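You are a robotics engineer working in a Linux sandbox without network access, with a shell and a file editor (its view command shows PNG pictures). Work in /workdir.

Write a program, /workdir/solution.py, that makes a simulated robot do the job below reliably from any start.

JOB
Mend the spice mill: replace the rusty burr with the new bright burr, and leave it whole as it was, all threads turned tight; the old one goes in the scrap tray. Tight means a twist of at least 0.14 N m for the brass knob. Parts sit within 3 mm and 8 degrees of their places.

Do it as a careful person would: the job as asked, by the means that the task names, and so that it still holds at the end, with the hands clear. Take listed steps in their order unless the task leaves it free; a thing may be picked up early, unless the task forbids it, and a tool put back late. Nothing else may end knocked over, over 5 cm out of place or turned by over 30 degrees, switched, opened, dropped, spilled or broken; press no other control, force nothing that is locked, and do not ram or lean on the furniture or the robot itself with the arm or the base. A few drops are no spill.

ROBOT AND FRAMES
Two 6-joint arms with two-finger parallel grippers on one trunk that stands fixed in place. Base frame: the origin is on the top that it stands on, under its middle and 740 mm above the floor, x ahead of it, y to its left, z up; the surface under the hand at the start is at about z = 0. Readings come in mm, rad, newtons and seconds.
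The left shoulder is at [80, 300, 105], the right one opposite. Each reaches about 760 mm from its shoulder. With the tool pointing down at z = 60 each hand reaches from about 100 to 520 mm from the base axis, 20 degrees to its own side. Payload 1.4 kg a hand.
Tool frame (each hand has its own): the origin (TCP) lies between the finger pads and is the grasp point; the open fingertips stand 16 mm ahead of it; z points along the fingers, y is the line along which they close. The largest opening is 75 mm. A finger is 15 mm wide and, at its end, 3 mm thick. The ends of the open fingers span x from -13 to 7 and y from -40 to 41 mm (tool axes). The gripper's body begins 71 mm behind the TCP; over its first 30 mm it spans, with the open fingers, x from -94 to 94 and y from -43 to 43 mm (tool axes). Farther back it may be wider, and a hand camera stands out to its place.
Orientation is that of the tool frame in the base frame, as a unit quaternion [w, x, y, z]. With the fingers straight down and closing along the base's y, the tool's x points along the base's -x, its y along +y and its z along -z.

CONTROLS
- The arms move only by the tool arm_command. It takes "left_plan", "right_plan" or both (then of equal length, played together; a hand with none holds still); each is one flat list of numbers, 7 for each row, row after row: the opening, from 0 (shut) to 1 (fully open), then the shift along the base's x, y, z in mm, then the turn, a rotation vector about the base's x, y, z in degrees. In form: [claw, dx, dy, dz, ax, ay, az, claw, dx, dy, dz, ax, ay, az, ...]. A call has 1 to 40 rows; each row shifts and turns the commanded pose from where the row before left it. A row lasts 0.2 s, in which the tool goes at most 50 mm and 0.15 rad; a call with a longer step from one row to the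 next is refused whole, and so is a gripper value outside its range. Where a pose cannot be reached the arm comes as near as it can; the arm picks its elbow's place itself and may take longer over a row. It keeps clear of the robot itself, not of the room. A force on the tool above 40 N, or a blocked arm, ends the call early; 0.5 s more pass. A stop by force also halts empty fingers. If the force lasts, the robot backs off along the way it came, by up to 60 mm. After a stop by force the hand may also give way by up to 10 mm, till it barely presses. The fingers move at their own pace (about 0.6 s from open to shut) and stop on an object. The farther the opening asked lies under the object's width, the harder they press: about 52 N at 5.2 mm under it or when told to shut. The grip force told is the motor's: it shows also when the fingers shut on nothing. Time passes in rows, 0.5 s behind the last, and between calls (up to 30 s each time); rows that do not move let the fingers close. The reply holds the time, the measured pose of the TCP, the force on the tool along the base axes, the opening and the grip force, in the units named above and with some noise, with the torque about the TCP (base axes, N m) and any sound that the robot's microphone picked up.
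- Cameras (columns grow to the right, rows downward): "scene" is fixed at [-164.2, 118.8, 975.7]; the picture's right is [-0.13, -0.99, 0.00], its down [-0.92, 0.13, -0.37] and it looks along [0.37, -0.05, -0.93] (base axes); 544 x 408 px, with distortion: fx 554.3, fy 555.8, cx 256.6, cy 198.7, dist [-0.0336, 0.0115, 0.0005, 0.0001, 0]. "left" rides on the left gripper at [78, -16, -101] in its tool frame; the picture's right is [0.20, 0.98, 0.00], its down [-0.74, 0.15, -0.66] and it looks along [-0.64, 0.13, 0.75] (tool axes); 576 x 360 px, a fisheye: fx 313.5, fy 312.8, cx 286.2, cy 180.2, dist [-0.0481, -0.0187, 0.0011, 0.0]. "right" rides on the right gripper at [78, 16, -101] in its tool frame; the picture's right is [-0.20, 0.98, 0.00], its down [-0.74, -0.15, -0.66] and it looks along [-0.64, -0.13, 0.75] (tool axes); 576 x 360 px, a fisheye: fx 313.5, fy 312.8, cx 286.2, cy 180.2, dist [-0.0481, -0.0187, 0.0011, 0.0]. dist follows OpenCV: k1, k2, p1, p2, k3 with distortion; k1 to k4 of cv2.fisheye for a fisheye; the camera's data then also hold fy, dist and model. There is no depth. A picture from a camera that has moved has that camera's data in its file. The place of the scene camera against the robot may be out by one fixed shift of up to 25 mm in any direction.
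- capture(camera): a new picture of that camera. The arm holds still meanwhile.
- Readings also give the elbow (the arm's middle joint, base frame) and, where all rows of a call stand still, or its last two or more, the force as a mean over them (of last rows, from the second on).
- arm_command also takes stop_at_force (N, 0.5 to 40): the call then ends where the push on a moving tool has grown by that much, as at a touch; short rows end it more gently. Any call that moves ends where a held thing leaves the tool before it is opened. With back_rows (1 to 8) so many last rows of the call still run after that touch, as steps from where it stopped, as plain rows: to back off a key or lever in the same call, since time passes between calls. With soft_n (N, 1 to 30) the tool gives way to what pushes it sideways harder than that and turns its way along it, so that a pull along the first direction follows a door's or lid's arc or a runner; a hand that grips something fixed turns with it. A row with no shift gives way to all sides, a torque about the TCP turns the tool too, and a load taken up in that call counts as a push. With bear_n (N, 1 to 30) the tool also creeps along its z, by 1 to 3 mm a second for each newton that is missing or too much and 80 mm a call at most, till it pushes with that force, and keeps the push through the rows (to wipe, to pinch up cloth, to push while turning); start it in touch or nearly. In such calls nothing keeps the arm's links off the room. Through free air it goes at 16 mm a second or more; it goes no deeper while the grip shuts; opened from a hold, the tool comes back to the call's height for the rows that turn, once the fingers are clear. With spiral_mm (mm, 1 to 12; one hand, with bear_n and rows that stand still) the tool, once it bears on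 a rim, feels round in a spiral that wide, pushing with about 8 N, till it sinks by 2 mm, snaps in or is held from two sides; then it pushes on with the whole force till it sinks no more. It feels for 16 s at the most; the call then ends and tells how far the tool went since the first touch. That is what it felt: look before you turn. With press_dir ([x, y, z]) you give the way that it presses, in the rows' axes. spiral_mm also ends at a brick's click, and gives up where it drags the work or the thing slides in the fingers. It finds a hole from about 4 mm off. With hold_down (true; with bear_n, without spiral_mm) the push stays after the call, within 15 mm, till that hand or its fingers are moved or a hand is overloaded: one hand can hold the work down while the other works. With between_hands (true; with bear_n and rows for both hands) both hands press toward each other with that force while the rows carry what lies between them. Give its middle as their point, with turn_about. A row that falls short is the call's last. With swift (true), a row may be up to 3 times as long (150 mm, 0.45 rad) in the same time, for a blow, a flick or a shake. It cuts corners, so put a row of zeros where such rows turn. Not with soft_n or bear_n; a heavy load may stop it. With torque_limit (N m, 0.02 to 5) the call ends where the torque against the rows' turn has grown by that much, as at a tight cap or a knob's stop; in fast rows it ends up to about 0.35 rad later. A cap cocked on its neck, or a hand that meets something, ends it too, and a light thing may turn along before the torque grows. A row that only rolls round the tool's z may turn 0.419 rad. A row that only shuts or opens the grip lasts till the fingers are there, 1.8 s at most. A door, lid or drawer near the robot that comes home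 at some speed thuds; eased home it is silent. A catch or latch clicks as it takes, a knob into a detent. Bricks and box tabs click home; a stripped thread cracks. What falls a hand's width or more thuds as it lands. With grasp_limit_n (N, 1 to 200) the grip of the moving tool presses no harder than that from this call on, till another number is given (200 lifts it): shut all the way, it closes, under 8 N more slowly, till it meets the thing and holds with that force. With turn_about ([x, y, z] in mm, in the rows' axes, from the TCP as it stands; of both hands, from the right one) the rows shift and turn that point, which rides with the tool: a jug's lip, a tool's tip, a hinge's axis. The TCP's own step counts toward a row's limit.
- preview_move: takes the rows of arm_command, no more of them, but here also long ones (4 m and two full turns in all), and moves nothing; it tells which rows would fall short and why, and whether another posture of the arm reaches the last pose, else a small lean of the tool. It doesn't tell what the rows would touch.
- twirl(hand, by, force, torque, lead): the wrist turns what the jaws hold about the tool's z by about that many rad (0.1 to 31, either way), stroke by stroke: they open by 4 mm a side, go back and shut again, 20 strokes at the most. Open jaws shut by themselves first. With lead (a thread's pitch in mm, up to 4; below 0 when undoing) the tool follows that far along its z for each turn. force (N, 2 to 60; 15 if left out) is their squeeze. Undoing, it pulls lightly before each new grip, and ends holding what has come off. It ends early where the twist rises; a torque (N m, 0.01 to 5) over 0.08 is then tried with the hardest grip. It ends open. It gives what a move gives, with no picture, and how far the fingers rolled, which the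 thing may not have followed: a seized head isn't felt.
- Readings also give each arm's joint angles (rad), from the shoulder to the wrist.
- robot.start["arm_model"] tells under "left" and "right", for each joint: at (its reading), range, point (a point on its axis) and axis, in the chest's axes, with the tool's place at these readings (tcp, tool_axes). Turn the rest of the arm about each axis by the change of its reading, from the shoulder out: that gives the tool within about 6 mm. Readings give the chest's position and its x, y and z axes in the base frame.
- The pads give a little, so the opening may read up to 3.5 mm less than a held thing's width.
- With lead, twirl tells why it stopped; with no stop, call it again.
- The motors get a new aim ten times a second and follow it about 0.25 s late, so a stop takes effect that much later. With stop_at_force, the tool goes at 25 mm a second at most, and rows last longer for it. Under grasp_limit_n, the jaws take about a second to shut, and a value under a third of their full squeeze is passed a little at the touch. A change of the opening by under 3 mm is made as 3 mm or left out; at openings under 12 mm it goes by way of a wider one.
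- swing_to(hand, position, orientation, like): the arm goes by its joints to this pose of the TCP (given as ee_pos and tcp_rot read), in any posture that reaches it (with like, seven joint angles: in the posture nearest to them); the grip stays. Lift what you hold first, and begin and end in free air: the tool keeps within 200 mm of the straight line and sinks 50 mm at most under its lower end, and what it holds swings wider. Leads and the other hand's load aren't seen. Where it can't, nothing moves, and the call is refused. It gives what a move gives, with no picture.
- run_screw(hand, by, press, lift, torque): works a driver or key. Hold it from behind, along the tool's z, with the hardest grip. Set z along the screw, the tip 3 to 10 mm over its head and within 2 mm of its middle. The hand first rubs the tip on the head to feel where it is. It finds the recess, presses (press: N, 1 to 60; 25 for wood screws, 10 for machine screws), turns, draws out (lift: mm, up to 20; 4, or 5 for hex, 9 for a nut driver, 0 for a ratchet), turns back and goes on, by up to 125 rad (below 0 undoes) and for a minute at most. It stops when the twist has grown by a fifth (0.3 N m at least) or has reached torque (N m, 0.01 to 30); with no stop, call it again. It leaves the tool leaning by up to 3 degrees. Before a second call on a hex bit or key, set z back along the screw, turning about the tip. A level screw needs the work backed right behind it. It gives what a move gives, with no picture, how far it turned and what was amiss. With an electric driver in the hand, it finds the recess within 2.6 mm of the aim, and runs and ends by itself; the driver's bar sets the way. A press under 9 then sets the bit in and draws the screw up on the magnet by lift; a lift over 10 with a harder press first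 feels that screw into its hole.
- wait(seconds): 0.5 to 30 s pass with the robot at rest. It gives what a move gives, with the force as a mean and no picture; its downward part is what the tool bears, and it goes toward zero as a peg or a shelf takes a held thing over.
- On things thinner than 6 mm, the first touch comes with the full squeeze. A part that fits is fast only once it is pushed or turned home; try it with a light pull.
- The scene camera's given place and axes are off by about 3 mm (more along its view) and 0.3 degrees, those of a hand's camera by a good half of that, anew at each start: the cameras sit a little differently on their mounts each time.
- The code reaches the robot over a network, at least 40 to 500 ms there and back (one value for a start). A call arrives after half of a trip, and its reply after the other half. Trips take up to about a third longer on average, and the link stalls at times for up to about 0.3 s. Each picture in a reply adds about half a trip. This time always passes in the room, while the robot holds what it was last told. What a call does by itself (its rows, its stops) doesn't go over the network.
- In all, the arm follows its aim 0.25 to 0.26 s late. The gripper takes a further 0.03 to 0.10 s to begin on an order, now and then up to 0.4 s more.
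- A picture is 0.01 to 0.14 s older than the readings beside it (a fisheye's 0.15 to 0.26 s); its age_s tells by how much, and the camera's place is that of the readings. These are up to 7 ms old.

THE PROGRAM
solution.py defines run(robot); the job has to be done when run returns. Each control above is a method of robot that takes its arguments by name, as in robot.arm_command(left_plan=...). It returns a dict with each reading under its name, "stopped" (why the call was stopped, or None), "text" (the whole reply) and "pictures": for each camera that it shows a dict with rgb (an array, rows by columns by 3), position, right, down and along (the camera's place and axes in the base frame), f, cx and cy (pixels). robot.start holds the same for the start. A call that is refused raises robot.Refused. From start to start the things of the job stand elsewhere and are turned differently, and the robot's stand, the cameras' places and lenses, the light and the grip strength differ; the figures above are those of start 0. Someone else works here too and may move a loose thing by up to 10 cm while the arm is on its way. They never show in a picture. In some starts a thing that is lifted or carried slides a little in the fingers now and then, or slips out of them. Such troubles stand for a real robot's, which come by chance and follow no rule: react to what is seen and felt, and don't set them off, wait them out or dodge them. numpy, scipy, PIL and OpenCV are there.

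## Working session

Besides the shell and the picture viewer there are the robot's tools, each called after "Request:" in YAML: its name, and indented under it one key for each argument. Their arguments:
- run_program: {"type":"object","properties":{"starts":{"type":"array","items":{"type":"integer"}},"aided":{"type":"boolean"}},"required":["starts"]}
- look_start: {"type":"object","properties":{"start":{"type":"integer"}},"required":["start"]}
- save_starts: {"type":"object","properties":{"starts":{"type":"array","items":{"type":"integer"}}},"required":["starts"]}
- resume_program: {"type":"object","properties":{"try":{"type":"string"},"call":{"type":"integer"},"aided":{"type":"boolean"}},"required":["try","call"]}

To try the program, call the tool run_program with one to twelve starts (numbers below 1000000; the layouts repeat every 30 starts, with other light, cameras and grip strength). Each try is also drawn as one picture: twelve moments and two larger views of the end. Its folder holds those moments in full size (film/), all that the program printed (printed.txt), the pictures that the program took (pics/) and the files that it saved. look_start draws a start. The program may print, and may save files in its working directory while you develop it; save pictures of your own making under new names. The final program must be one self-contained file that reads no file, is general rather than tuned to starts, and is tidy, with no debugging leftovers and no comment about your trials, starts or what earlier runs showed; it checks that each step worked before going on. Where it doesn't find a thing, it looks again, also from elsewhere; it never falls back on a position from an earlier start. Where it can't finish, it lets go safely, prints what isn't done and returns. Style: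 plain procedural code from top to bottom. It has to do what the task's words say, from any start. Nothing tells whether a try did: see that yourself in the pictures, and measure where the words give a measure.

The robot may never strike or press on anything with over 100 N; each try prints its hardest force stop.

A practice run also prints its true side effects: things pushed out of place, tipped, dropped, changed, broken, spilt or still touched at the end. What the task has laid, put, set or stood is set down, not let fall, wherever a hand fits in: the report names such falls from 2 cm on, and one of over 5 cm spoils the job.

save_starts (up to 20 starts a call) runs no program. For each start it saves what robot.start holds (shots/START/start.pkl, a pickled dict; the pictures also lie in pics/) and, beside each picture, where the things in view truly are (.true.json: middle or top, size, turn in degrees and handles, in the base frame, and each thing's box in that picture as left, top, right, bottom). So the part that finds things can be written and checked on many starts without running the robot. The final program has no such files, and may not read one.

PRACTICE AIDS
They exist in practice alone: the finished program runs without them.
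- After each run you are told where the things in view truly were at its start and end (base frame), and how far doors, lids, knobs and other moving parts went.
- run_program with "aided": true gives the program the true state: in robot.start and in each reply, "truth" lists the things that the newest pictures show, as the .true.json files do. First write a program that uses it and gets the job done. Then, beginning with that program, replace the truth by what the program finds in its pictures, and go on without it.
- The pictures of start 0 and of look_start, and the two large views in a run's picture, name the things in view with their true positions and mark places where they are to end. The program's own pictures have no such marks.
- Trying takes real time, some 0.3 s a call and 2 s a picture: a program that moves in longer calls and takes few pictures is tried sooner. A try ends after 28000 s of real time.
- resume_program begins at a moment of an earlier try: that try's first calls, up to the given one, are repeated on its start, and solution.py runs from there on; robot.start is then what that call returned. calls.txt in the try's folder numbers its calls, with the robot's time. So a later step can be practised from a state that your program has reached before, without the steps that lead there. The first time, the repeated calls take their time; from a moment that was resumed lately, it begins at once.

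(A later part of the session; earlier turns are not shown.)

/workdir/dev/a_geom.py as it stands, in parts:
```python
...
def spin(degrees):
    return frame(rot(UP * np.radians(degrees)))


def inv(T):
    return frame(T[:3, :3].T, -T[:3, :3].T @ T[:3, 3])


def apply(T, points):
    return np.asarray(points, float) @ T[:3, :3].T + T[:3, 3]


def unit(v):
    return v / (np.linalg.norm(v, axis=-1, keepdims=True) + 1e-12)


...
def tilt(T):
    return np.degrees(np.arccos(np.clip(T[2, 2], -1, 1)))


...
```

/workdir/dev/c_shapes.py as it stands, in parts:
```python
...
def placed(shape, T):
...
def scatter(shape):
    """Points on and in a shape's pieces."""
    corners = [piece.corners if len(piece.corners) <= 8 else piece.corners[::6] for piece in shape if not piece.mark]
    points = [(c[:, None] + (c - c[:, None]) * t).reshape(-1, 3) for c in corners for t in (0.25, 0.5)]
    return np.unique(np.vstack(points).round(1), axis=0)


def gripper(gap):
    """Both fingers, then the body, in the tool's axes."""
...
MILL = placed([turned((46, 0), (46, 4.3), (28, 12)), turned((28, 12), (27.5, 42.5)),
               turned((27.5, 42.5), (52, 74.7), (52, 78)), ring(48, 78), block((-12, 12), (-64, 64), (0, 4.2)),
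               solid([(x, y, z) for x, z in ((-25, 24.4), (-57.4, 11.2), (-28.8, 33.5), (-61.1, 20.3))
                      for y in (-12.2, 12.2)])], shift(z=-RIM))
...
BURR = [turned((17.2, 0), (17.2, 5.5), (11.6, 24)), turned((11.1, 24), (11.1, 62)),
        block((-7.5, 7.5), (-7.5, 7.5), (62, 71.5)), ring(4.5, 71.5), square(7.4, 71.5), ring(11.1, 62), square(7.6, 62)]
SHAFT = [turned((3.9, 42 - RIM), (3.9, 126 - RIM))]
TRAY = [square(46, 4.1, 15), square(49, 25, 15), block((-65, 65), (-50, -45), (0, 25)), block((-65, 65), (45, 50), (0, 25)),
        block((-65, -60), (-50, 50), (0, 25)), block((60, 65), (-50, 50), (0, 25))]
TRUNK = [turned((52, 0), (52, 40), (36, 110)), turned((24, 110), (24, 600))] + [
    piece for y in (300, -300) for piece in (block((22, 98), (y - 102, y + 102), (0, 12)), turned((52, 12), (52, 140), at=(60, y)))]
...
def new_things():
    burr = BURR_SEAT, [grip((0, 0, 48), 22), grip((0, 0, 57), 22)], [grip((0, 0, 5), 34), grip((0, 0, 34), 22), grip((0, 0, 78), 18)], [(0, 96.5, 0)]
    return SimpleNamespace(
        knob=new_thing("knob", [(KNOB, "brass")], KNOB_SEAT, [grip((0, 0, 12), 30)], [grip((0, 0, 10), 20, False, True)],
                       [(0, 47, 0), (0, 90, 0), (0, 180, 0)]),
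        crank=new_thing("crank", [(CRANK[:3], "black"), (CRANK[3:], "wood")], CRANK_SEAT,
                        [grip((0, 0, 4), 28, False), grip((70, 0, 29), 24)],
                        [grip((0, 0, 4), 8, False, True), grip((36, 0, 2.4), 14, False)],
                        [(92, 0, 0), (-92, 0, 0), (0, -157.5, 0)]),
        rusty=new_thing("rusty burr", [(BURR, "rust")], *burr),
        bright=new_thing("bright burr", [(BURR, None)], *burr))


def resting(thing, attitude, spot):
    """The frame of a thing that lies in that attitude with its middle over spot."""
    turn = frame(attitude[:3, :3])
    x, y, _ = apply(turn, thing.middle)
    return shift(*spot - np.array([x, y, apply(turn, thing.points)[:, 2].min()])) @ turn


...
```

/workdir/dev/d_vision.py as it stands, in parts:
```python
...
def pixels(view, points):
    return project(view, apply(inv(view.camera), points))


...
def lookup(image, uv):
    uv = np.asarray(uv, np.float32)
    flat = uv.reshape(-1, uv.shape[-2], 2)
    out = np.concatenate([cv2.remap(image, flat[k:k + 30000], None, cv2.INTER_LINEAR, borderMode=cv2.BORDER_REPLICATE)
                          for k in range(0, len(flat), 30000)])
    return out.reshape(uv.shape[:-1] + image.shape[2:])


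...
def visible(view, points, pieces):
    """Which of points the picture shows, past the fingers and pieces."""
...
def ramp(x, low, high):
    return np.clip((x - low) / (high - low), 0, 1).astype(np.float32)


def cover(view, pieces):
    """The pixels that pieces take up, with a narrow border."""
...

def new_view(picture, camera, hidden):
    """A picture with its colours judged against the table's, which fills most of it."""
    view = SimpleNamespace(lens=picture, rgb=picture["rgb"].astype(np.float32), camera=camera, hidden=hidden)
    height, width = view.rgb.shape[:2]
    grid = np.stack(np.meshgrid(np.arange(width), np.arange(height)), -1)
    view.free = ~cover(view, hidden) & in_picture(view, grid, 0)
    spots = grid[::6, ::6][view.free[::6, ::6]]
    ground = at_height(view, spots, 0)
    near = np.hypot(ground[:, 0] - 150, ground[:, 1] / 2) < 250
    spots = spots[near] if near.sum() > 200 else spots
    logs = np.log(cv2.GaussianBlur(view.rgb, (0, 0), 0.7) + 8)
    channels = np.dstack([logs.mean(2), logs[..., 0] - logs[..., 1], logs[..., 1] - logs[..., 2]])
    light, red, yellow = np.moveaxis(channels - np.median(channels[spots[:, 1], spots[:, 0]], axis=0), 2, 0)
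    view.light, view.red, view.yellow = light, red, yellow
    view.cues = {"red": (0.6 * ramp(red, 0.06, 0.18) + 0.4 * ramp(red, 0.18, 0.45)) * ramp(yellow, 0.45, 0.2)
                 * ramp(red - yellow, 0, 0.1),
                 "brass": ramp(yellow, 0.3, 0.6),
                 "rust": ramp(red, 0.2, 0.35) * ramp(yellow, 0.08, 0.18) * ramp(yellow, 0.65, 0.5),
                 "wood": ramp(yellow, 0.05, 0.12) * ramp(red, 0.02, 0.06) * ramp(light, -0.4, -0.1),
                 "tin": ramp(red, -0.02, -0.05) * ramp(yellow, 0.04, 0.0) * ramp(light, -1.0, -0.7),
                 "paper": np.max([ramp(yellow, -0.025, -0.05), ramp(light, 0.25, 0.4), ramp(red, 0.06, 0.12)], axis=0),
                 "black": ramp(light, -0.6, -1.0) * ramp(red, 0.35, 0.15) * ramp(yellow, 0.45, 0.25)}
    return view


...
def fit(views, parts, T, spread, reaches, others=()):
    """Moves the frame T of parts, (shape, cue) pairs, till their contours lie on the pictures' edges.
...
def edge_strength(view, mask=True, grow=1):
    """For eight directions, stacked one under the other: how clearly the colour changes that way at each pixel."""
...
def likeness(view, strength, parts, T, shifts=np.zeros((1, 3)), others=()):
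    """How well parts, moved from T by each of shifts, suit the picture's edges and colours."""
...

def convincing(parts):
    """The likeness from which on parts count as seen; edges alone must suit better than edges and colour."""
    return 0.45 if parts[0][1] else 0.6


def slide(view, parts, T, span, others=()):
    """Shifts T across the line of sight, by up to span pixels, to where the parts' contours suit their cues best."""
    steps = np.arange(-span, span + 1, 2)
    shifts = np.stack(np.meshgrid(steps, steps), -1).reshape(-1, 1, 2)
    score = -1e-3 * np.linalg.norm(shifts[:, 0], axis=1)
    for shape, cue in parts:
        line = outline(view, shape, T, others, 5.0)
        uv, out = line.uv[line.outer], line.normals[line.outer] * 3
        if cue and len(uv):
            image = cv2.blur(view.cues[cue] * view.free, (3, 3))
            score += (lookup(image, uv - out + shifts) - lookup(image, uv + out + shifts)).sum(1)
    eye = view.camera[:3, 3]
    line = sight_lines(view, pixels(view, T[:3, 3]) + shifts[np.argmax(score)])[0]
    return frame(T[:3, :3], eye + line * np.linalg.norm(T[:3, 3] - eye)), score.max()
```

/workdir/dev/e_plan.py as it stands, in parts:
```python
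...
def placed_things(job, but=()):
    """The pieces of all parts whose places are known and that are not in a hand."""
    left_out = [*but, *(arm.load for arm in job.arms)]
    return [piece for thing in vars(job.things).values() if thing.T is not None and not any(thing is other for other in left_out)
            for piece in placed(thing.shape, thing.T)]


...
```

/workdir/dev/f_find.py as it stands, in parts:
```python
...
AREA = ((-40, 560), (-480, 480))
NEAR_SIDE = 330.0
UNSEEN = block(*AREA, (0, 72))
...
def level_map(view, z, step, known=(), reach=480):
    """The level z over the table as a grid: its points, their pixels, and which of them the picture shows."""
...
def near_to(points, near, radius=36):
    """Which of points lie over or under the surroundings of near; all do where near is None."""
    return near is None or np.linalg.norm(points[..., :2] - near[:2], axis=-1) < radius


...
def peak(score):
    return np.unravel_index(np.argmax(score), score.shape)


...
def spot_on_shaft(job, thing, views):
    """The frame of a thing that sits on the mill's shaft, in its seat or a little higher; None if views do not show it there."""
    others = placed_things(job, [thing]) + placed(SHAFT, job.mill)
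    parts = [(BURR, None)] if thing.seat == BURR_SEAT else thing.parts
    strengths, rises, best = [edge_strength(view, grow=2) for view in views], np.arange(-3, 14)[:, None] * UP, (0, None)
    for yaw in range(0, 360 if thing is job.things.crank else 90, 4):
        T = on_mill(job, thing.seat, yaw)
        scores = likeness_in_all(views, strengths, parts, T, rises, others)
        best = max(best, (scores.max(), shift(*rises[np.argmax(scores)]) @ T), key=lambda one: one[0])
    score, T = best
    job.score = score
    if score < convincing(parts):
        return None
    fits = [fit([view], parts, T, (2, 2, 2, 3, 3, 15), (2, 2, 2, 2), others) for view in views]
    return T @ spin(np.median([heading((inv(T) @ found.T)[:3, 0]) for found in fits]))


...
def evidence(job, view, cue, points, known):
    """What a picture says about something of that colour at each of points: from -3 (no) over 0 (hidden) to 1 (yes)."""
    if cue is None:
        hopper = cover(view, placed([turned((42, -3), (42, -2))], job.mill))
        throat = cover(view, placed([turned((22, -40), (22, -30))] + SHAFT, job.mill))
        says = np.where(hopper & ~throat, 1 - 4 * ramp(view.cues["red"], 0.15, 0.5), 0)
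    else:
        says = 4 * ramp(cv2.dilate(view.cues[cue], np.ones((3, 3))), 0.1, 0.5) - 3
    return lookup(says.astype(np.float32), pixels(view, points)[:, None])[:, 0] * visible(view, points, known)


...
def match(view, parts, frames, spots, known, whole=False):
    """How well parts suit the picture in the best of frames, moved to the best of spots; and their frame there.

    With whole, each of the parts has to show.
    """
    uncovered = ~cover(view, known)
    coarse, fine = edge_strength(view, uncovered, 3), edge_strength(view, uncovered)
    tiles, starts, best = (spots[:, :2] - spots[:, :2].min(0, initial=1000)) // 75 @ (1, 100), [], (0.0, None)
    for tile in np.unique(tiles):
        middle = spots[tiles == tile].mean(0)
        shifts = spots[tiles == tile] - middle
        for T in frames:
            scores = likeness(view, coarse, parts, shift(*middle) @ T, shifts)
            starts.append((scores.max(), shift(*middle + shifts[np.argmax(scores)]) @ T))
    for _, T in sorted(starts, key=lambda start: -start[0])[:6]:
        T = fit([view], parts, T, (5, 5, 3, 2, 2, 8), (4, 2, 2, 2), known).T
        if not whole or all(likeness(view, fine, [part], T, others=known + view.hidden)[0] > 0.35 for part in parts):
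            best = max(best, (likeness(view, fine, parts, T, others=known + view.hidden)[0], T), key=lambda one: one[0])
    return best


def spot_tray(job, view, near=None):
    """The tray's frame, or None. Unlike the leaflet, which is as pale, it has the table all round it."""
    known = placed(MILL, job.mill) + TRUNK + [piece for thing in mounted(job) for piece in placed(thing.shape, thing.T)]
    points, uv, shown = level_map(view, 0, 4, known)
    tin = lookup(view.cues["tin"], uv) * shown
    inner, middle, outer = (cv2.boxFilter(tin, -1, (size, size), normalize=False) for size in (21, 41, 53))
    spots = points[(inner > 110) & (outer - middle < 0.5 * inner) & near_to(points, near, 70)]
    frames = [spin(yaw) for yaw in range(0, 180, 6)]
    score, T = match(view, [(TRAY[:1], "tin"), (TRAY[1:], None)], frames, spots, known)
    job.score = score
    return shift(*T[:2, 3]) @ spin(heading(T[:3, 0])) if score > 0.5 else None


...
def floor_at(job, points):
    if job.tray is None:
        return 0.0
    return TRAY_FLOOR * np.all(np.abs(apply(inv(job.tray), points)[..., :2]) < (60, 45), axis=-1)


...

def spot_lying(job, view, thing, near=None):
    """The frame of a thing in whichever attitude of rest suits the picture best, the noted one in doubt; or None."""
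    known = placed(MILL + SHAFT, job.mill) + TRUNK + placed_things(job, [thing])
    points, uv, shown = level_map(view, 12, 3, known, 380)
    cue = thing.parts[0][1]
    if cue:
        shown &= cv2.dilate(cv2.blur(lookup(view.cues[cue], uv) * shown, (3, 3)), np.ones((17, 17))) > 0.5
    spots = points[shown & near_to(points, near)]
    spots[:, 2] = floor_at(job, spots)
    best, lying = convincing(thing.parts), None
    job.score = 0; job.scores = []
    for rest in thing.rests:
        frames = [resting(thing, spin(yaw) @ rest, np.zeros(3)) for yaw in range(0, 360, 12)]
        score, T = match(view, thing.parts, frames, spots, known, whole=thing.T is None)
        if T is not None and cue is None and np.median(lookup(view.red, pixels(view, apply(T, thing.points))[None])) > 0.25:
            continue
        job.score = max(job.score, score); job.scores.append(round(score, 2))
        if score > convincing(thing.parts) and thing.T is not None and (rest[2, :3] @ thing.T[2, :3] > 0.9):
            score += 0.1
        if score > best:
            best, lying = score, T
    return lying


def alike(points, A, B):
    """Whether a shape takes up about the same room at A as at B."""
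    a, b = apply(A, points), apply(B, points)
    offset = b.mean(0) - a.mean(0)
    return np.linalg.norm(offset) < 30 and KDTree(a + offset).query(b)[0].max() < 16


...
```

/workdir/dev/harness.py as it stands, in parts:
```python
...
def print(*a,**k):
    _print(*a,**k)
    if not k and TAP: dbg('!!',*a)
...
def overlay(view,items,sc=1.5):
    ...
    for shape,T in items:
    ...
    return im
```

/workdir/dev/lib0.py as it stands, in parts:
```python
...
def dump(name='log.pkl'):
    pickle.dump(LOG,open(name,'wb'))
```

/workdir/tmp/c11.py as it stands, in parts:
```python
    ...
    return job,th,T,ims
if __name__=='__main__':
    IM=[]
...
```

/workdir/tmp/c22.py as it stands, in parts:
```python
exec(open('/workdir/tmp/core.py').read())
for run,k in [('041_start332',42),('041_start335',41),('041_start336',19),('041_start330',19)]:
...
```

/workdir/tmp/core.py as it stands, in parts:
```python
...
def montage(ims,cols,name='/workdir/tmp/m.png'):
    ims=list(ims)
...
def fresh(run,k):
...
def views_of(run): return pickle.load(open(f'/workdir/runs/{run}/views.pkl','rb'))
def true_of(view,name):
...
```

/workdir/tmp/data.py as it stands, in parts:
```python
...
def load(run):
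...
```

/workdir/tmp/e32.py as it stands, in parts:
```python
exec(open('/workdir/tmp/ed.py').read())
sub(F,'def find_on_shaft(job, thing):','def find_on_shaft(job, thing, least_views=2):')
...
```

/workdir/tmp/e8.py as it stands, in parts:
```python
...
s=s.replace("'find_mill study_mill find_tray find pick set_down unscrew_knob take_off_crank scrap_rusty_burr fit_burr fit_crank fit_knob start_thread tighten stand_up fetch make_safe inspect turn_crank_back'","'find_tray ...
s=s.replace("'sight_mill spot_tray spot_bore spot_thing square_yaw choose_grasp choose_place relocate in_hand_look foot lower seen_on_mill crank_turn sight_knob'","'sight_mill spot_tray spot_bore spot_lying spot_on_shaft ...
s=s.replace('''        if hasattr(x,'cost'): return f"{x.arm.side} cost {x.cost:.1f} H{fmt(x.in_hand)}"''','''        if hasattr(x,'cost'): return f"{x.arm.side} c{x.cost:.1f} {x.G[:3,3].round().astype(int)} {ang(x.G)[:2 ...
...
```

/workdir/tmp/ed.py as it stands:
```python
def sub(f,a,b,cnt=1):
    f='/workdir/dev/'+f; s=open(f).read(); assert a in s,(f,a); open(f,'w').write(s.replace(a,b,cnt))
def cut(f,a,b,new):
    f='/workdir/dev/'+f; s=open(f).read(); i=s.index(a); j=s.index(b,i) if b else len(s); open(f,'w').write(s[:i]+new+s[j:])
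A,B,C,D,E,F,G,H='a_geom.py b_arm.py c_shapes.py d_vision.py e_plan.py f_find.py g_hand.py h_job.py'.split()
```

```bash
cd /workdir && cat > tmp/c23.py <<'E'
# c23.py run name views... : crops round the true place
exec(open('/workdir/tmp/core.py').read())
def crop(run,name,k,half=75,sc=1.6):
    job,v=fresh(run,k); t=true_of(v,name); m=true_of(v,'mill crank')
    uv=pixels(v,np.array([t['centre']]))[0].astype(int).clip(0,(575,359))
    im=np.pad((255*(v.rgb[:,:,::-1]/255)**.7).astype(np.uint8),((half,half),(half,half),(0,0)))[uv[1]:uv[1]+2*half,uv[0]:uv[0]+2*half]
    im=cv2.resize(im,None,fx=sc,fy=sc,interpolation=cv2.INTER_CUBIC); cv2.putText(im,f'{run[-3:]}:{k}',(2,14),0,.5,(0,255,0)); return im
if __name__=='__main__':
    IM=[]
    for a in sys.argv[1:]:
        run,name,ks=a.split(':'); IM+=[crop(run,name,int(k)) for k in ks.split(',')]
    montage(IM,5)
E
python3 tmp/c23.py 041_start329:bright:34,35,36,37,39 041_start326:crank:43,44,48,49,57 041_start333:crank:25,26,27,29,39
```

```text
(no output)
```

View /workdir/tmp/m.png

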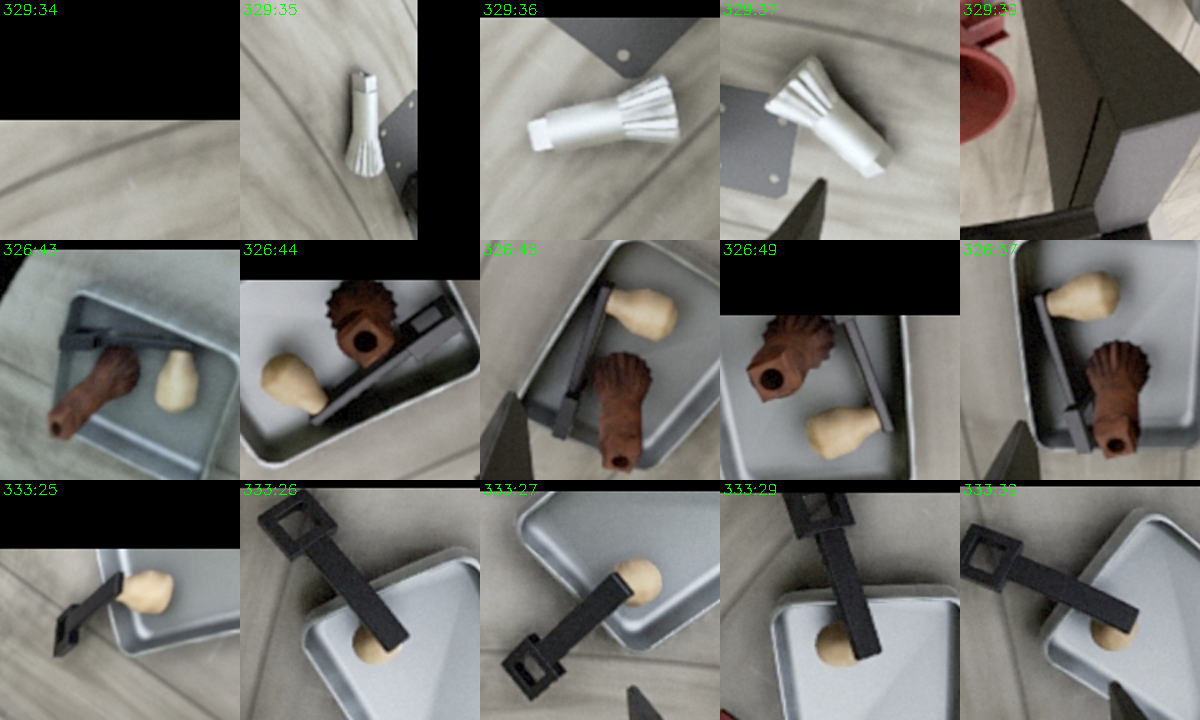

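```bash
cd /workdir && cat > tmp/c24.py <<'E'
exec(open('/workdir/tmp/core.py').read())
IM=[]
for run,k in [('041_start329',35),('041_start329',36),('041_start329',37)]:
    job,v=fresh(run,k); th=job.things.bright; t=true_of(v,'bright'); near=np.array(t['centre'],float)
    known = placed(MILL + SHAFT, job.mill) + TRUNK + placed_things(job, [th])
    points, uv, shown = level_map(v, 12, 3, known, 380); spots=points[shown&near_to(points,near,60)]; spots[:,2]=0
    frames=[resting(th, spin(yaw) @ th.rests[1], np.zeros(3)) for yaw in range(0,360,12)]
    s,T=match(v,th.parts,frames,spots,known)
    f=fit([v],th.parts,T,(10,10,10,5,5,10),(2,2,2,2,2,2),known)
    fine=edge_strength(v,~cover(v,known))
    print(k,round(s,2),apply(T,th.middle).round(),'free',apply(f.T,th.middle).round(),round(f.support,2),likeness(v,fine,th.parts,f.T).round(2),likeness(v,edge_strength(v),th.parts,f.T).round(2),'mill',job.mill[:2,3].round(),t['centre'])
    for X in (T,):
        im=overlay(v,[(th.shape,X)],3); u=(pixels(v,apply(X,th.middle))*3).astype(int); im=cv2.copyMakeBorder(im,200,200,200,200,0); IM.append(im[u[1]:u[1]+400,u[0]:u[0]+400])
montage(IM,3)
E
python3 tmp/c24.py
```

```text
35 0.61 [101. 158.  14.] free [100. 160.  13.] 0.56 [0.57] [0.57] mill [236.  32.] [92.0, 177.0, 13.0]
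36 0.61 [ 92. 178.  15.] free [ 92. 178.  14.] 0.85 [0.63] [0.73] mill [236.  32.] [92.0, 177.0, 13.0]
37 0.52 [ 92. 178.  12.] free [ 87. 178.   1.] 0.53 [0.49] [0.57] mill [236.  32.] [92.0, 177.0, 13.0]
```

View /workdir/tmp/m.png

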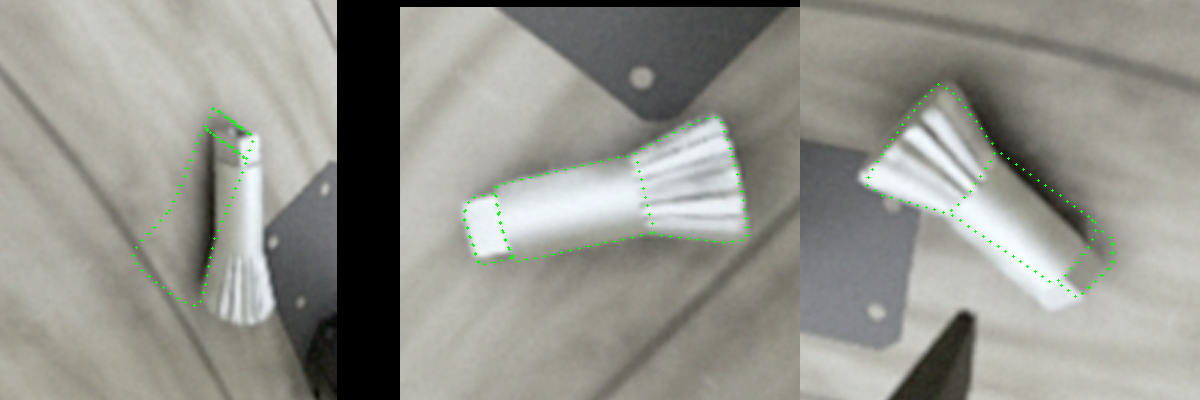

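```bash
cd /workdir && cat > tmp/c25.py <<'E'
exec(open('/workdir/tmp/core.py').read())
IM=[];LIST=[]
def steel(v): return np.maximum(ramp(v.light,0.12,0.3),ramp(v.yellow,-0.02,-0.05))*ramp(v.red,0.1,0.04)*ramp(v.light,-0.7,-0.4)
for d in sorted(glob.glob('/workdir/runs/0[234]*')):
    run=os.path.basename(d)
    try: V=views_of(run)
    except Exception: continue
    c=[]
    for k,w in enumerate(V):
        t=[x for n,x in w.get('truth',{}).items() if 'bright' in n]
        if not t or t[0]['centre'][2]>45 or 'pic' not in w: continue
        cam=w['tool']@w['mount']; p=apply(inv(cam),t[0]['centre'])
        if unit(p)[2]>0.8 and 120<np.linalg.norm(p)<380 and p[1]<20: c.append((k,t[0]['tilt'],np.linalg.norm(p)))
    ly=[x for x in c if x[1]>60]
    if ly: LIST.append((run,[x[0] for x in ly],'L'))
    elif c and run>='029' and run[:3] in('029','031','040'): LIST.append((run,[min(c,key=lambda x:abs(x[2]-280))[0]],'U'))
pickle.dump(LIST,open('/workdir/tmp/brights.pkl','wb'))
print([(r,len(k)) for r,k,t in LIST if t=='L'],len(LIST))
sel=[(r,k[len(k)//2]) for r,k,t in LIST if t=='L']+[(r,k[0]) for r,k,t in LIST if t=='U']
for run,k in sel[:32]:
    w=views_of(run)[k]; v=new_view(w['pic'],w['tool']@w['mount'],placed(gripper(w['gap']),w['tool'])); t=[x for n,x in w['truth'].items() if 'bright' in n][0]
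    uv=pixels(v,np.array([t['centre']]))[0].astype(int).clip(0,(575,359)); h=60
    for im in ((255*(v.rgb[:,:,::-1]/255)**.7).astype(np.uint8),np.dstack([(255*steel(v)).astype(np.uint8)]*3)):
        IM.append(cv2.resize(np.pad(im,((h,h),(h,h),(0,0)))[uv[1]:uv[1]+2*h,uv[0]:uv[0]+2*h],(110,110)))
montage(IM,12)
E
python3 tmp/c25.py
```

```text
[('031_start39', 9), ('041_start329', 35)] 33
```

View /workdir/tmp/m.png

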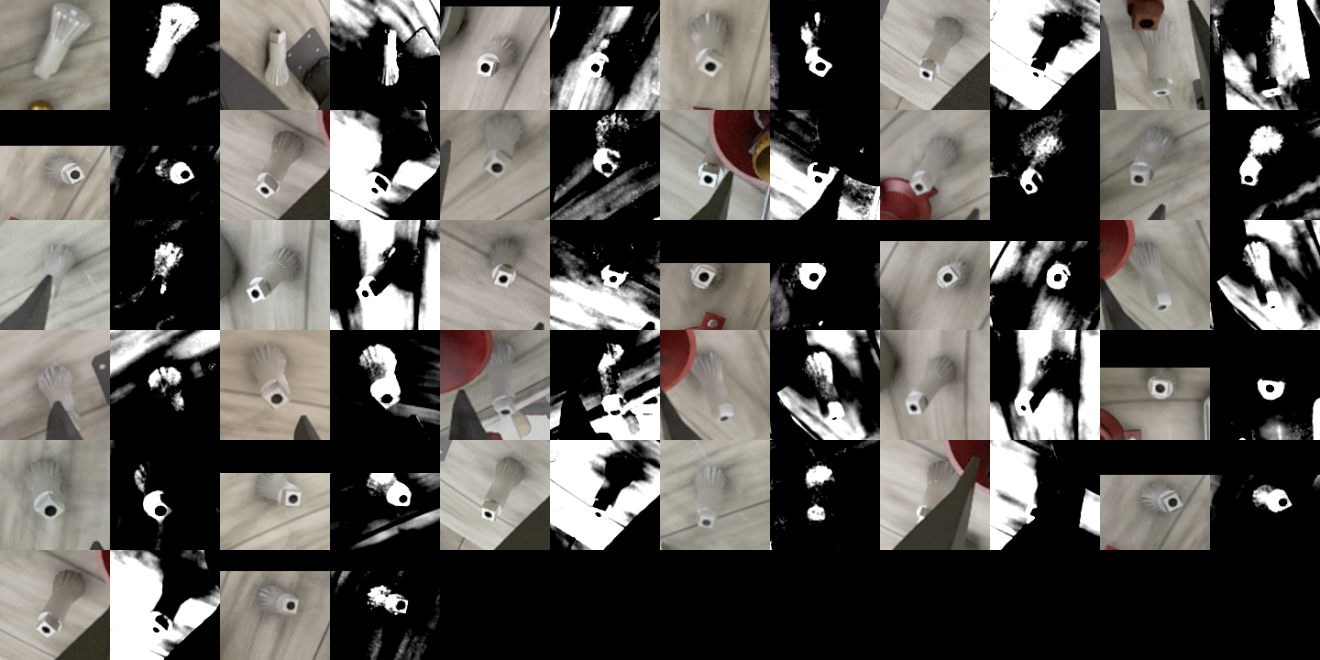

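```bash
cd /workdir && cat tmp/c14.py; cat > tmp/e33.py <<'E'
exec(open('/workdir/tmp/ed.py').read())
sub(D,'def new_view(','''def standing_out(channel):
    """A colour channel less what it is in the wider surroundings."""
    small = np.uint8(np.clip(128 + 200 * channel[::4, ::4], 0, 255))
    return channel - (cv2.resize(cv2.medianBlur(small, 33), channel.shape[::-1]) - 128.0) / 200


def new_view(''')
sub(D,'''                 "paper": np.max''','''                 "steel": np.maximum(ramp(standing_out(light), 0.06, 0.2), ramp(standing_out(yellow), -0.015, -0.04))
                 * ramp(red, 0.12, 0.06) * ramp(yellow, 0.12, 0.06) * ramp(light, -0.5, -0.25),
                 "paper": np.max''')
cut(D,'def convincing','def slide','')
sub(C,'[(BURR, None)], *burr','[(BURR, "steel")], *burr')
sub(F,'    if cue is None:\n        hopper','    if cue == "steel":\n        hopper')
sub(F,'if score < convincing(parts):','if score < (0.45 if parts[0][1] else 0.6):')
cut(F,'def spot_lying','def alike','''def spot_lying(job, view, thing, near=None):
    """The frame of a thing in whichever attitude of rest suits the picture best, the noted one in doubt; or None."""
    known = placed(MILL + SHAFT, job.mill) + TRUNK + placed_things(job, [thing])
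    points, uv, shown = level_map(view, 12, 3, known, 380)
    colour = cv2.blur(lookup(view.cues[thing.parts[0][1]], uv) * shown, (3, 3))
    spots = points[shown & (cv2.dilate(colour, np.ones((17, 17))) > 0.5) & near_to(points, near)]
    spots[:, 2] = floor_at(job, spots)
    best, lying = CONVINCING, None
    job.score = 0; job.scores = []
    for rest in thing.rests:
        frames = [resting(thing, spin(yaw) @ rest, np.zeros(3)) for yaw in range(0, 360, 12)]
        score, T = match(view, thing.parts, frames, spots, known, whole=thing.T is None)
        job.score = max(job.score, score); job.scores.append(round(score, 2))
        if score > CONVINCING and thing.T is not None and (rest[2, :3] @ thing.T[2, :3] > 0.9):
            score += 0.1
        if score > best:
            best, lying = score, T
    return lying


''')
sub(F,'NEAR_SIDE = 330.0','NEAR_SIDE, CONVINCING = 330.0, 0.45')
sub(F,'(0.45 if parts[0][1] else 0.6)','(CONVINCING if parts[0][1] else 0.6)')
sub(F,'''    uncovered = ~cover(view, known)
    coarse, fine = edge_strength(view, uncovered, 3), edge_strength(view, uncovered)
''','''    coarse, fine = edge_strength(view, ~cover(view, known), 3), edge_strength(view)
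''')
E
python3 tmp/e33.py; cat > tmp/c26.py <<'E'
# spot_lying on views that show a lying thing
exec(open('/workdir/tmp/core.py').read())
for a in sys.argv[1:]:
    run,name,ks=a.split(':'); out=[]
    ks=[int(k) for k in ks.split(',')] if ks else [x for x in pickle.load(open('/workdir/tmp/brights.pkl','rb')) if x[0]==run][0][1]
    for k in ks:
        job,v=fresh(run,k); th=getattr(job.things,name); th.T=None; t=true_of(v,name)
        T=spot_lying(job,v,th); vis=np.mean(visible(v,np.array(t['centre'])+np.array([[0,0,0],[25,0,0],[-25,0,0],[0,25,0],[0,-25,0]]),placed(MILL,job.mill)))
        out.append(f"{k}:v{vis:.1f} {job.score:.2f} "+('-' if T is None else f"d{np.linalg.norm(apply(T,th.middle)[:2]-t['centre'][:2]):.0f} t{tilt(T):.0f}"))
    print(run,' | '.join(out))
E
python3 tmp/c26.py 031_start39:bright: 041_start329:bright:
```

```text
# statistics of spot_lying in search mode
exec(open('/workdir/tmp/core.py').read())
from multiprocessing import Pool
def one(a):
    run,k,name=a
    try: job,v=fresh(run,k)
    except Exception: return None
    th=getattr(job.things,name); t=true_of(v,name)
    if job.mill is None or job.tray is None or t is None or v.arm.load is not None: return None
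    th.T=None; T=spot_lying(job,v,th,None)
    if T is None: return run,k,name,None
    known=placed(MILL+SHAFT,job.mill)+TRUNK+placed_things(job,[th]); fine=edge_strength(v,~cover(v,known))
    ps=[likeness(v,fine,[p],T,others=known+v.hidden+[q for o in th.parts if o is not p for q in placed(o[0],T)])[0] for p in th.parts]
    return run,k,name,np.linalg.norm(apply(T,th.middle)-t['centre'])<32,job.score,np.array(ps),np.mean(visible(v,apply(T,th.points),known)),apply(T,th.middle).round(),round(tilt(T))
if __name__=='__main__':
    rng=np.random.default_rng(0); jobs=[]
    for d in sorted(glob.glob('runs/029_*')+glob.glob('runs/031_*')+glob.glob('runs/037_*38')):
        run=d.split('/')[1]; V=views_of(run)
        for name in sys.argv[2:]:
            ks=[k for k in range(14,len(V))]; jobs+=[(run,int(k),name) for k in rng.choice(ks,min(len(ks),int(sys.argv[1])),replace=False)]
    R=[r for r in Pool(2).map(one,jobs) if r]; pickle.dump(R,open('tmp/c14.pkl','wb'))
    for name in sys.argv[2:]:
        S=[r for r in R if r[2]==name]; print(name,len(S),'none',sum(r[3] is None for r in S))
        G=[r for r in S if r[3]]; print(' true',len(G),'score',np.percentile([r[4] for r in G],[0,10,25,50]).round(2),'worst part',np.percentile([r[5].min() for r in G],[0,10,25,50]).round(2),'vis',np.percentile([r[6] for r in G],[0,10,25,50]).round(2))
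        for r in S:
            if r[3] is not None and not r[3]: print('  false',r[0],r[1],round(r[4],2),r[5],round(r[6],2),r[7],r[8])
031_start39 29:v1.0 0.63 d11 t98 | 30:v1.0 0.72 d11 t96 | 31:v1.0 0.67 d75 t96 | 32:v1.0 0.60 d13 t97 | 33:v1.0 0.76 d12 t97 | 34:v1.0 0.63 d37 t92 | 35:v1.0 0.74 d11 t96 | 36:v1.0 0.73 d14 t97 | 37:v1.0 0.68 d14 t96
041_start329 36:v1.0 0.71 d1 t95 | 37:v1.0 0.56 d4 t98 | 40:v1.0 0.52 d368 t97 | 41:v1.0 0.58 d6 t95 | 44:v0.6 0.58 d13 t97 | 49:v0.8 0.49 d235 t93 | 55:v1.0 0.59 d4 t97 | 66:v1.0 0.61 d4 t95 | 73:v1.0 0.64 d5 t97 | 79:v0.6 0.61 d6 t95 | 80:v0.2 0.43 - | 87:v0.6 0.49 d340 t96 | 90:v0.4 0.00 - | 94:v1.0 0.62 d4 t95 | 97:v1.0 0.64 d4 t99 | 111:v1.0 0.59 d4 t96 | 116:v0.6 0.50 d334 t94 | 120:v1.0 0.48 d376 t98 | 121:v1.0 0.57 d421 t99 | 126:v0.6 0.66 d8 t96 | 127:v1.0 0.63 d7 t97 | 129:v1.0 0.64 d6 t97 | 134:v1.0 0.61 d2 t98 | 144:v1.0 0.46 d413 t3 | 146:v1.0 0.60 d5 t96 | 149:v1.0 0.65 d6 t98 | 154:v0.2 0.51 d240 t94 | 157:v1.0 0.59 d3 t96 | 165:v0.8 0.57 d379 t93 | 179:v1.0 0.60 d4 t97 | 185:v0.8 0.59 d11 t0 | 193:v0.8 0.56 d2 t98 | 199:v1.0 0.53 d474 t97 | 206:v0.8 0.57 d9 t1 | 213:v1.0 0.64 d3 t97
```

```bash
cd /workdir && cat > tmp/c27.py <<'E'
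exec(open('/workdir/tmp/core.py').read())
IM=[]
for a in sys.argv[1:]:
    run,name,ks=a.split(':')
    for k in map(int,ks.split(',')):
        job,v=fresh(run,k); th=getattr(job.things,name); th.T=None
        T=spot_lying(job,v,th)
        if T is None: continue
        known = placed(MILL + SHAFT, job.mill) + TRUNK + placed_things(job, [th])
        f=fit([v],th.parts,T,(1,1,1,1,1,1),(2,),known)
        im=overlay(v,[(th.shape,T)],1.4); u=(pixels(v,apply(T,th.middle))*1.4).astype(int).clip(0,(800,500)); im=cv2.copyMakeBorder(im,100,100,100,100,0)[u[1]:u[1]+200,u[0]:u[0]+200].copy()
        cv2.putText(im,f'{k} {job.score:.2f} s{f.support:.2f} v{np.mean(visible(v,apply(T,th.points),known)):.1f}',(2,14),0,.45,(0,0,255)); IM.append(im)
montage(IM,6)
E
python3 tmp/c27.py 031_start39:bright:29,31,32,34 041_start329:bright:37,41,40,49,87,116,120,121,144,154,165,185,199,206
```

```text
(no output)
```

View /workdir/tmp/m.png

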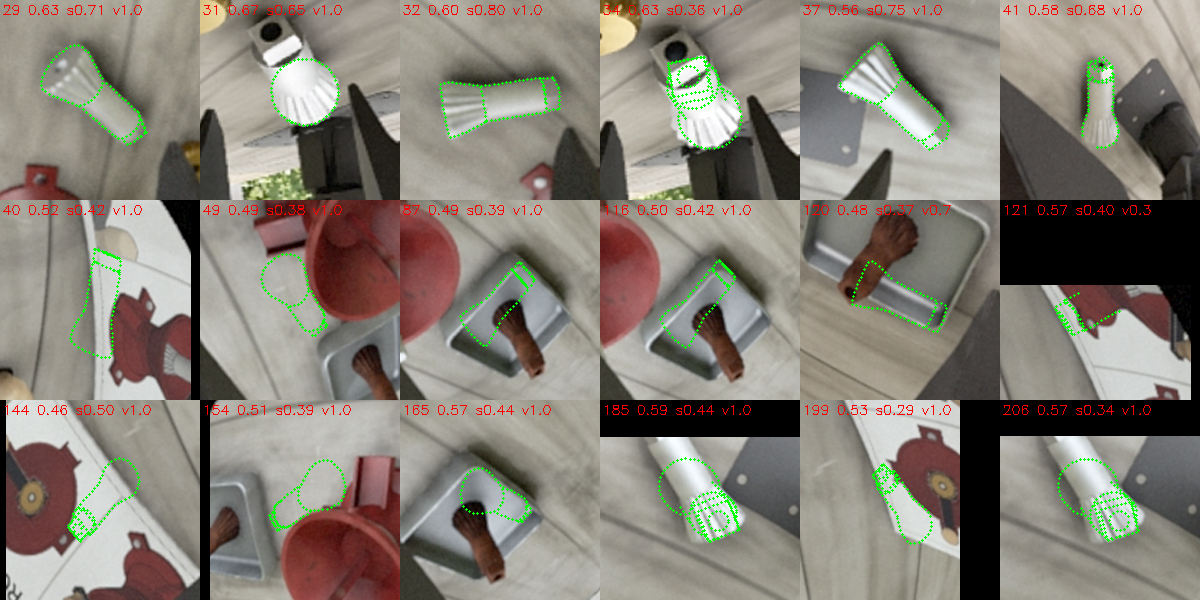

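```bash
cd /workdir && cat > tmp/c28.py <<'E'
exec(open('/workdir/tmp/core.py').read())
th=new_things().crank; P=np.vstack([p.corners for p in th.shape if not p.mark]); rng=np.random.default_rng(0)
from scipy.optimize import minimize
from collections import Counter
for com in ([25,0,5.5],[36,0,10],[47.6,0,15]):
    C=Counter()
    for _ in range(300):
        n=unit(rng.normal(size=3))
        h=lambda N: ((com-P)@N.T).max(0)
        for s in np.geomspace(0.06,0.002,250):
            N=unit(np.vstack([n,n+s*rng.normal(size=(12,3))])); n=N[np.argmin(h(N))]
        C[tuple((n*12).round()/12)]+=1; C[tuple((n*12).round()/12)]+=0
    print(com,[(np.round(k,2).tolist(),round(np.degrees(np.arccos(unit(np.array(k))[2]))),v) for k,v in C.most_common(10)])
E
python3 tmp/c28.py; grep -h "crank.*TRUE" runs/04*/dbg.txt runs/03*/dbg.txt | grep -o "[0-9.]*\] y[-0-9.]* t[0-9]*" | sed 's/\] y[-0-9.]*//' | sort | uniq -c | awk '$2<40' | tr '\n' ';'
```

```text
[25, 0, 5.5] [([0.0, 0.0, 1.0], 0, 116), ([0.42, -0.0, -0.92], 156, 50), ([-0.08, -1.0, 0.17], 81, 39), ([-0.08, 1.0, 0.17], 81, 39), ([-0.0, -1.0, -0.0], 90, 23), ([-0.0, 1.0, 0.0], 90, 22), ([0.25, 0.58, -0.75], 140, 6), ([0.25, -0.58, -0.75], 140, 4), ([1.0, -0.0, -0.0], 90, 1)]
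[36, 0, 10] [([-0.0, 0.0, 1.0], 0, 72), ([-0.08, -1.0, 0.17], 81, 61), ([0.42, 0.0, -0.92], 156, 50), ([-0.08, 1.0, 0.17], 81, 46), ([-0.0, 1.0, 0.0], 90, 31), ([-0.0, -1.0, 0.0], 90, 27), ([0.25, 0.58, -0.75], 140, 7), ([0.25, -0.58, -0.75], 140, 6)]
[47.6, 0, 15] [([-0.0, 1.0, -0.0], 90, 54), ([-0.0, -1.0, 0.0], 90, 51), ([0.0, 0.0, 1.0], 0, 48), ([-0.08, -1.0, 0.17], 81, 43), ([0.42, -0.0, -0.92], 156, 37), ([-0.08, 1.0, 0.17], 81, 34), ([0.25, -0.58, -0.75], 140, 17), ([0.25, 0.58, -0.75], 140, 9), ([-1.0, -0.0, 0.25], 76, 7)]
      7 13.0 t141;     14 13.0 t142;     45 13.0 t143;     44 15.0 t79;     10 17.0 t90;    129 19.0 t79;     29 19.0 t80;    448 21.0 t0;      3 36.0 t92;      1 37.0 t80;      1 37.0 t81;      1 39.0 t80;
```

```bash
cd /workdir && cat > tmp/e34.py <<'E'
exec(open('/workdir/tmp/ed.py').read())
sub(C,'[(92, 0, 0), (-92, 0, 0), (0, -157.5, 0)]','[(79, 6, 0), (-79, 6, 0), (91, 0, 0), (-91, 0, 0), (130, -56, 0), (-130, -56, 0), (0, -157.5, 0)]')
sub(F,'''        T = fit([view], parts, T, (5, 5, 3, 2, 2, 8), (4, 2, 2, 2), known).T
        if not whole or all(likeness(view, fine, [part], T, others=known + view.hidden)[0] > 0.35 for part in parts):
            best = max(best, (likeness(view, fine, parts, T, others=known + view.hidden)[0], T), key=lambda one: one[0])
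''','''        found = fit([view], parts, T, (5, 5, 3, 2, 2, 8), (4, 2, 2, 2), known)
        overall, *each = (likeness(view, fine, some, found.T, others=known + view.hidden)[0]
                          for some in [parts] + [[part] for part in parts])
        if found.count > 60 and (not whole or min(each) > 0.3):
            best = max(best, ((overall + found.support) / 2, found.T), key=lambda one: one[0])
''')
E
python3 tmp/e34.py; cat > tmp/c14.py <<'E'
# statistics of spot_lying in search mode
exec(open('/workdir/tmp/core.py').read())
from multiprocessing import Pool
CONVINCING=0.3
def one(a):
    run,k,name=a
    try: job,v=fresh(run,k)
    except Exception: return None
    if job.mill is None or job.tray is None or v.arm.load is not None: return None
    if name=='tray':
        t=true_of(v,'tray'); T=spot_tray(job,v); pts=scatter(TRAY); mid=(0,0,13)
    else:
        th=getattr(job.things,name); t=true_of(v,name); th.T=None; th.mounted=False; pts=th.points; mid=th.middle
        if t is None or t['centre'][2]>50: return None
        T=spot_lying(job,v,th,None)
    if t is None: return None
    known=placed(MILL+SHAFT,job.mill)+TRUNK
    vis=np.mean(visible(v,t['centre']+np.array([[0,0,0],[25,0,0],[-25,0,0],[0,25,0],[0,-25,0.]]),known))*(np.linalg.norm(v.camera[:3,3]-t['centre'])<350)
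    if T is None: return run,k,name,None,0,vis
    return run,k,name,np.linalg.norm(apply(T,mid)-t['centre'])<32 and (name=='tray' or abs(tilt(T)-t['tilt'])<20),job.score,vis,apply(T,mid).round(),round(tilt(T)),t['centre'],t['tilt']
if __name__=='__main__':
    rng=np.random.default_rng(0); jobs=[]
    for d in sorted(glob.glob('runs/029_*')+glob.glob('runs/031_*')+glob.glob('runs/037_*38')+glob.glob('runs/041_*')):
        run=d.split('/')[1]; V=views_of(run)
        for name in sys.argv[2:]:
            ks=[k for k in range(14,len(V))]; jobs+=[(run,int(k),name) for k in rng.choice(ks,min(len(ks),int(sys.argv[1])*(1+len(ks)//60)),replace=False)]
    R=[r for r in Pool(2).map(one,jobs,4) if r]; pickle.dump(R,open('tmp/c14.pkl','wb'))
    for name in sys.argv[2:]:
        S=[r for r in R if r[2]==name]; print(name,len(S),'none',sum(r[3] is None for r in S),'none though visible',[(r[0],r[1]) for r in S if r[3] is None and r[5]==1][:8])
        G=[r for r in S if r[3]]; print(' true',len(G),'score',np.percentile([r[4] for r in G] or [0],[0,5,10,25,50]).round(2))
        Fa=sorted([r for r in S if r[3] is not None and not r[3]],key=lambda r:-r[4]); print(' false',len(Fa),np.array([r[4] for r in Fa[:20]]))
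        for r in Fa[:5]: print('  false',r[0],r[1],round(r[4],2),*r[5:])
E
sed -i 's/if score > 0.5 else None/if score > CONVINCING else None/' dev/f_find.py
export OMP_NUM_THREADS=1; time timeout 570 python3 tmp/c14.py 4 knob crank rusty bright tray
```

```text
real	9m30.017s
user	0m0.642s
sys	0m0.984s
```

```bash
cd /workdir && sed -n '1,/== unscrew/p' runs/041_start343/dbg.txt | cut -c1-150 | head -30; python3 - <<'E'
exec(open('/workdir/tmp/core.py').read())
V=views_of('041_start343'); montage([cv2.resize(w['pic']['rgb'][:,:,::-1],None,fx=.5,fy=.5) for w in V[2:14]],4)
E
```

```text
== wake_up at call 0
== survey at call 6
#16 sight_mill(view2 36) = False 
#16 sight_mill(view3 36) = False 
#16 sight_mill(view4 36) = False 
#16 sight_mill(view5 36) = False 
#19 sight_mill(view2 36) = False 
#19 sight_mill(view3 36) = False 
#19 sight_mill(view4 36) = False 
#19 sight_mill(view5 36) = False 
#19 sight_mill(view6 36) = False 
#21 sight_mill(view2 36) = False 
#21 sight_mill(view3 36) = False 
#21 sight_mill(view4 36) = False 
#21 sight_mill(view5 36) = False 
#21 sight_mill(view6 36) = False 
#21 sight_mill(view7 36) = False 
#25 sight_mill(view2 36) = False 
#25 sight_mill(view3 36) = False 
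#25 sight_mill(view4 36) = False 
#25 sight_mill(view5 36) = False 
#25 sight_mill(view6 36) = False 
#25 sight_mill(view7 36) = False 
#25 sight_mill(view8 36) = False 
#27 sight_mill(view2 36) = False 
#27 sight_mill(view3 36) = False 
#27 sight_mill(view4 36) = False 
#27 sight_mill(view5 36) = False 
#27 sight_mill(view6 36) = False 
#27 sight_mill(view7 36) = False 
```

```bash
cd /workdir && pkill -f c14.py; export OMP_NUM_THREADS=1; (nohup python3 tmp/c14.py 3 knob crank rusty bright tray > tmp/c14.out 2>&1 &) ; cat > tmp/c29.py <<'E'
exec(open('/workdir/tmp/core.py').read())
run='041_start343'; V=views_of(run); job,_=fresh(run,5); votes=0; IM=[]
for k in range(2,10):
    _,v=fresh(run,k); points, uv, shown = level_map(v, 50, 4, reach=700)
    votes += cv2.blur(shown * (lookup(v.cues["red"], uv) - 0.3), (17, 17)); print(k,v.arm.side,points[peak(votes)],votes.max().round(2),'at mill',votes[np.argmin(abs(points[:,0,1]-80)),np.argmin(abs(points[0,:,0]-185))].round(2))
    IM.append(cv2.resize(v.rgb[:,:,::-1].astype(np.uint8),None,fx=.5,fy=.5))
    IM.append(cv2.resize(np.dstack([(255*v.cues['red']).astype(np.uint8)]*3),None,fx=.5,fy=.5))
montage(IM,4)
E
python3 tmp/c29.py
```

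```text
2 left [164  80  50] 0.55 at mill 0.42
3 left [468 -20  50] 1.01 at mill 0.76
4 right [464 -20  50] 1.5 at mill 1.15
5 right [468 -24  50] 1.95 at mill 1.54
6 left [464 -20  50] 2.4 at mill 1.96
7 left [464 -20  50] 2.87 at mill 2.17
8 right [464 -20  50] 2.87 at mill 2.37
9 right [464 -20  50] 2.87 at mill 2.64
```

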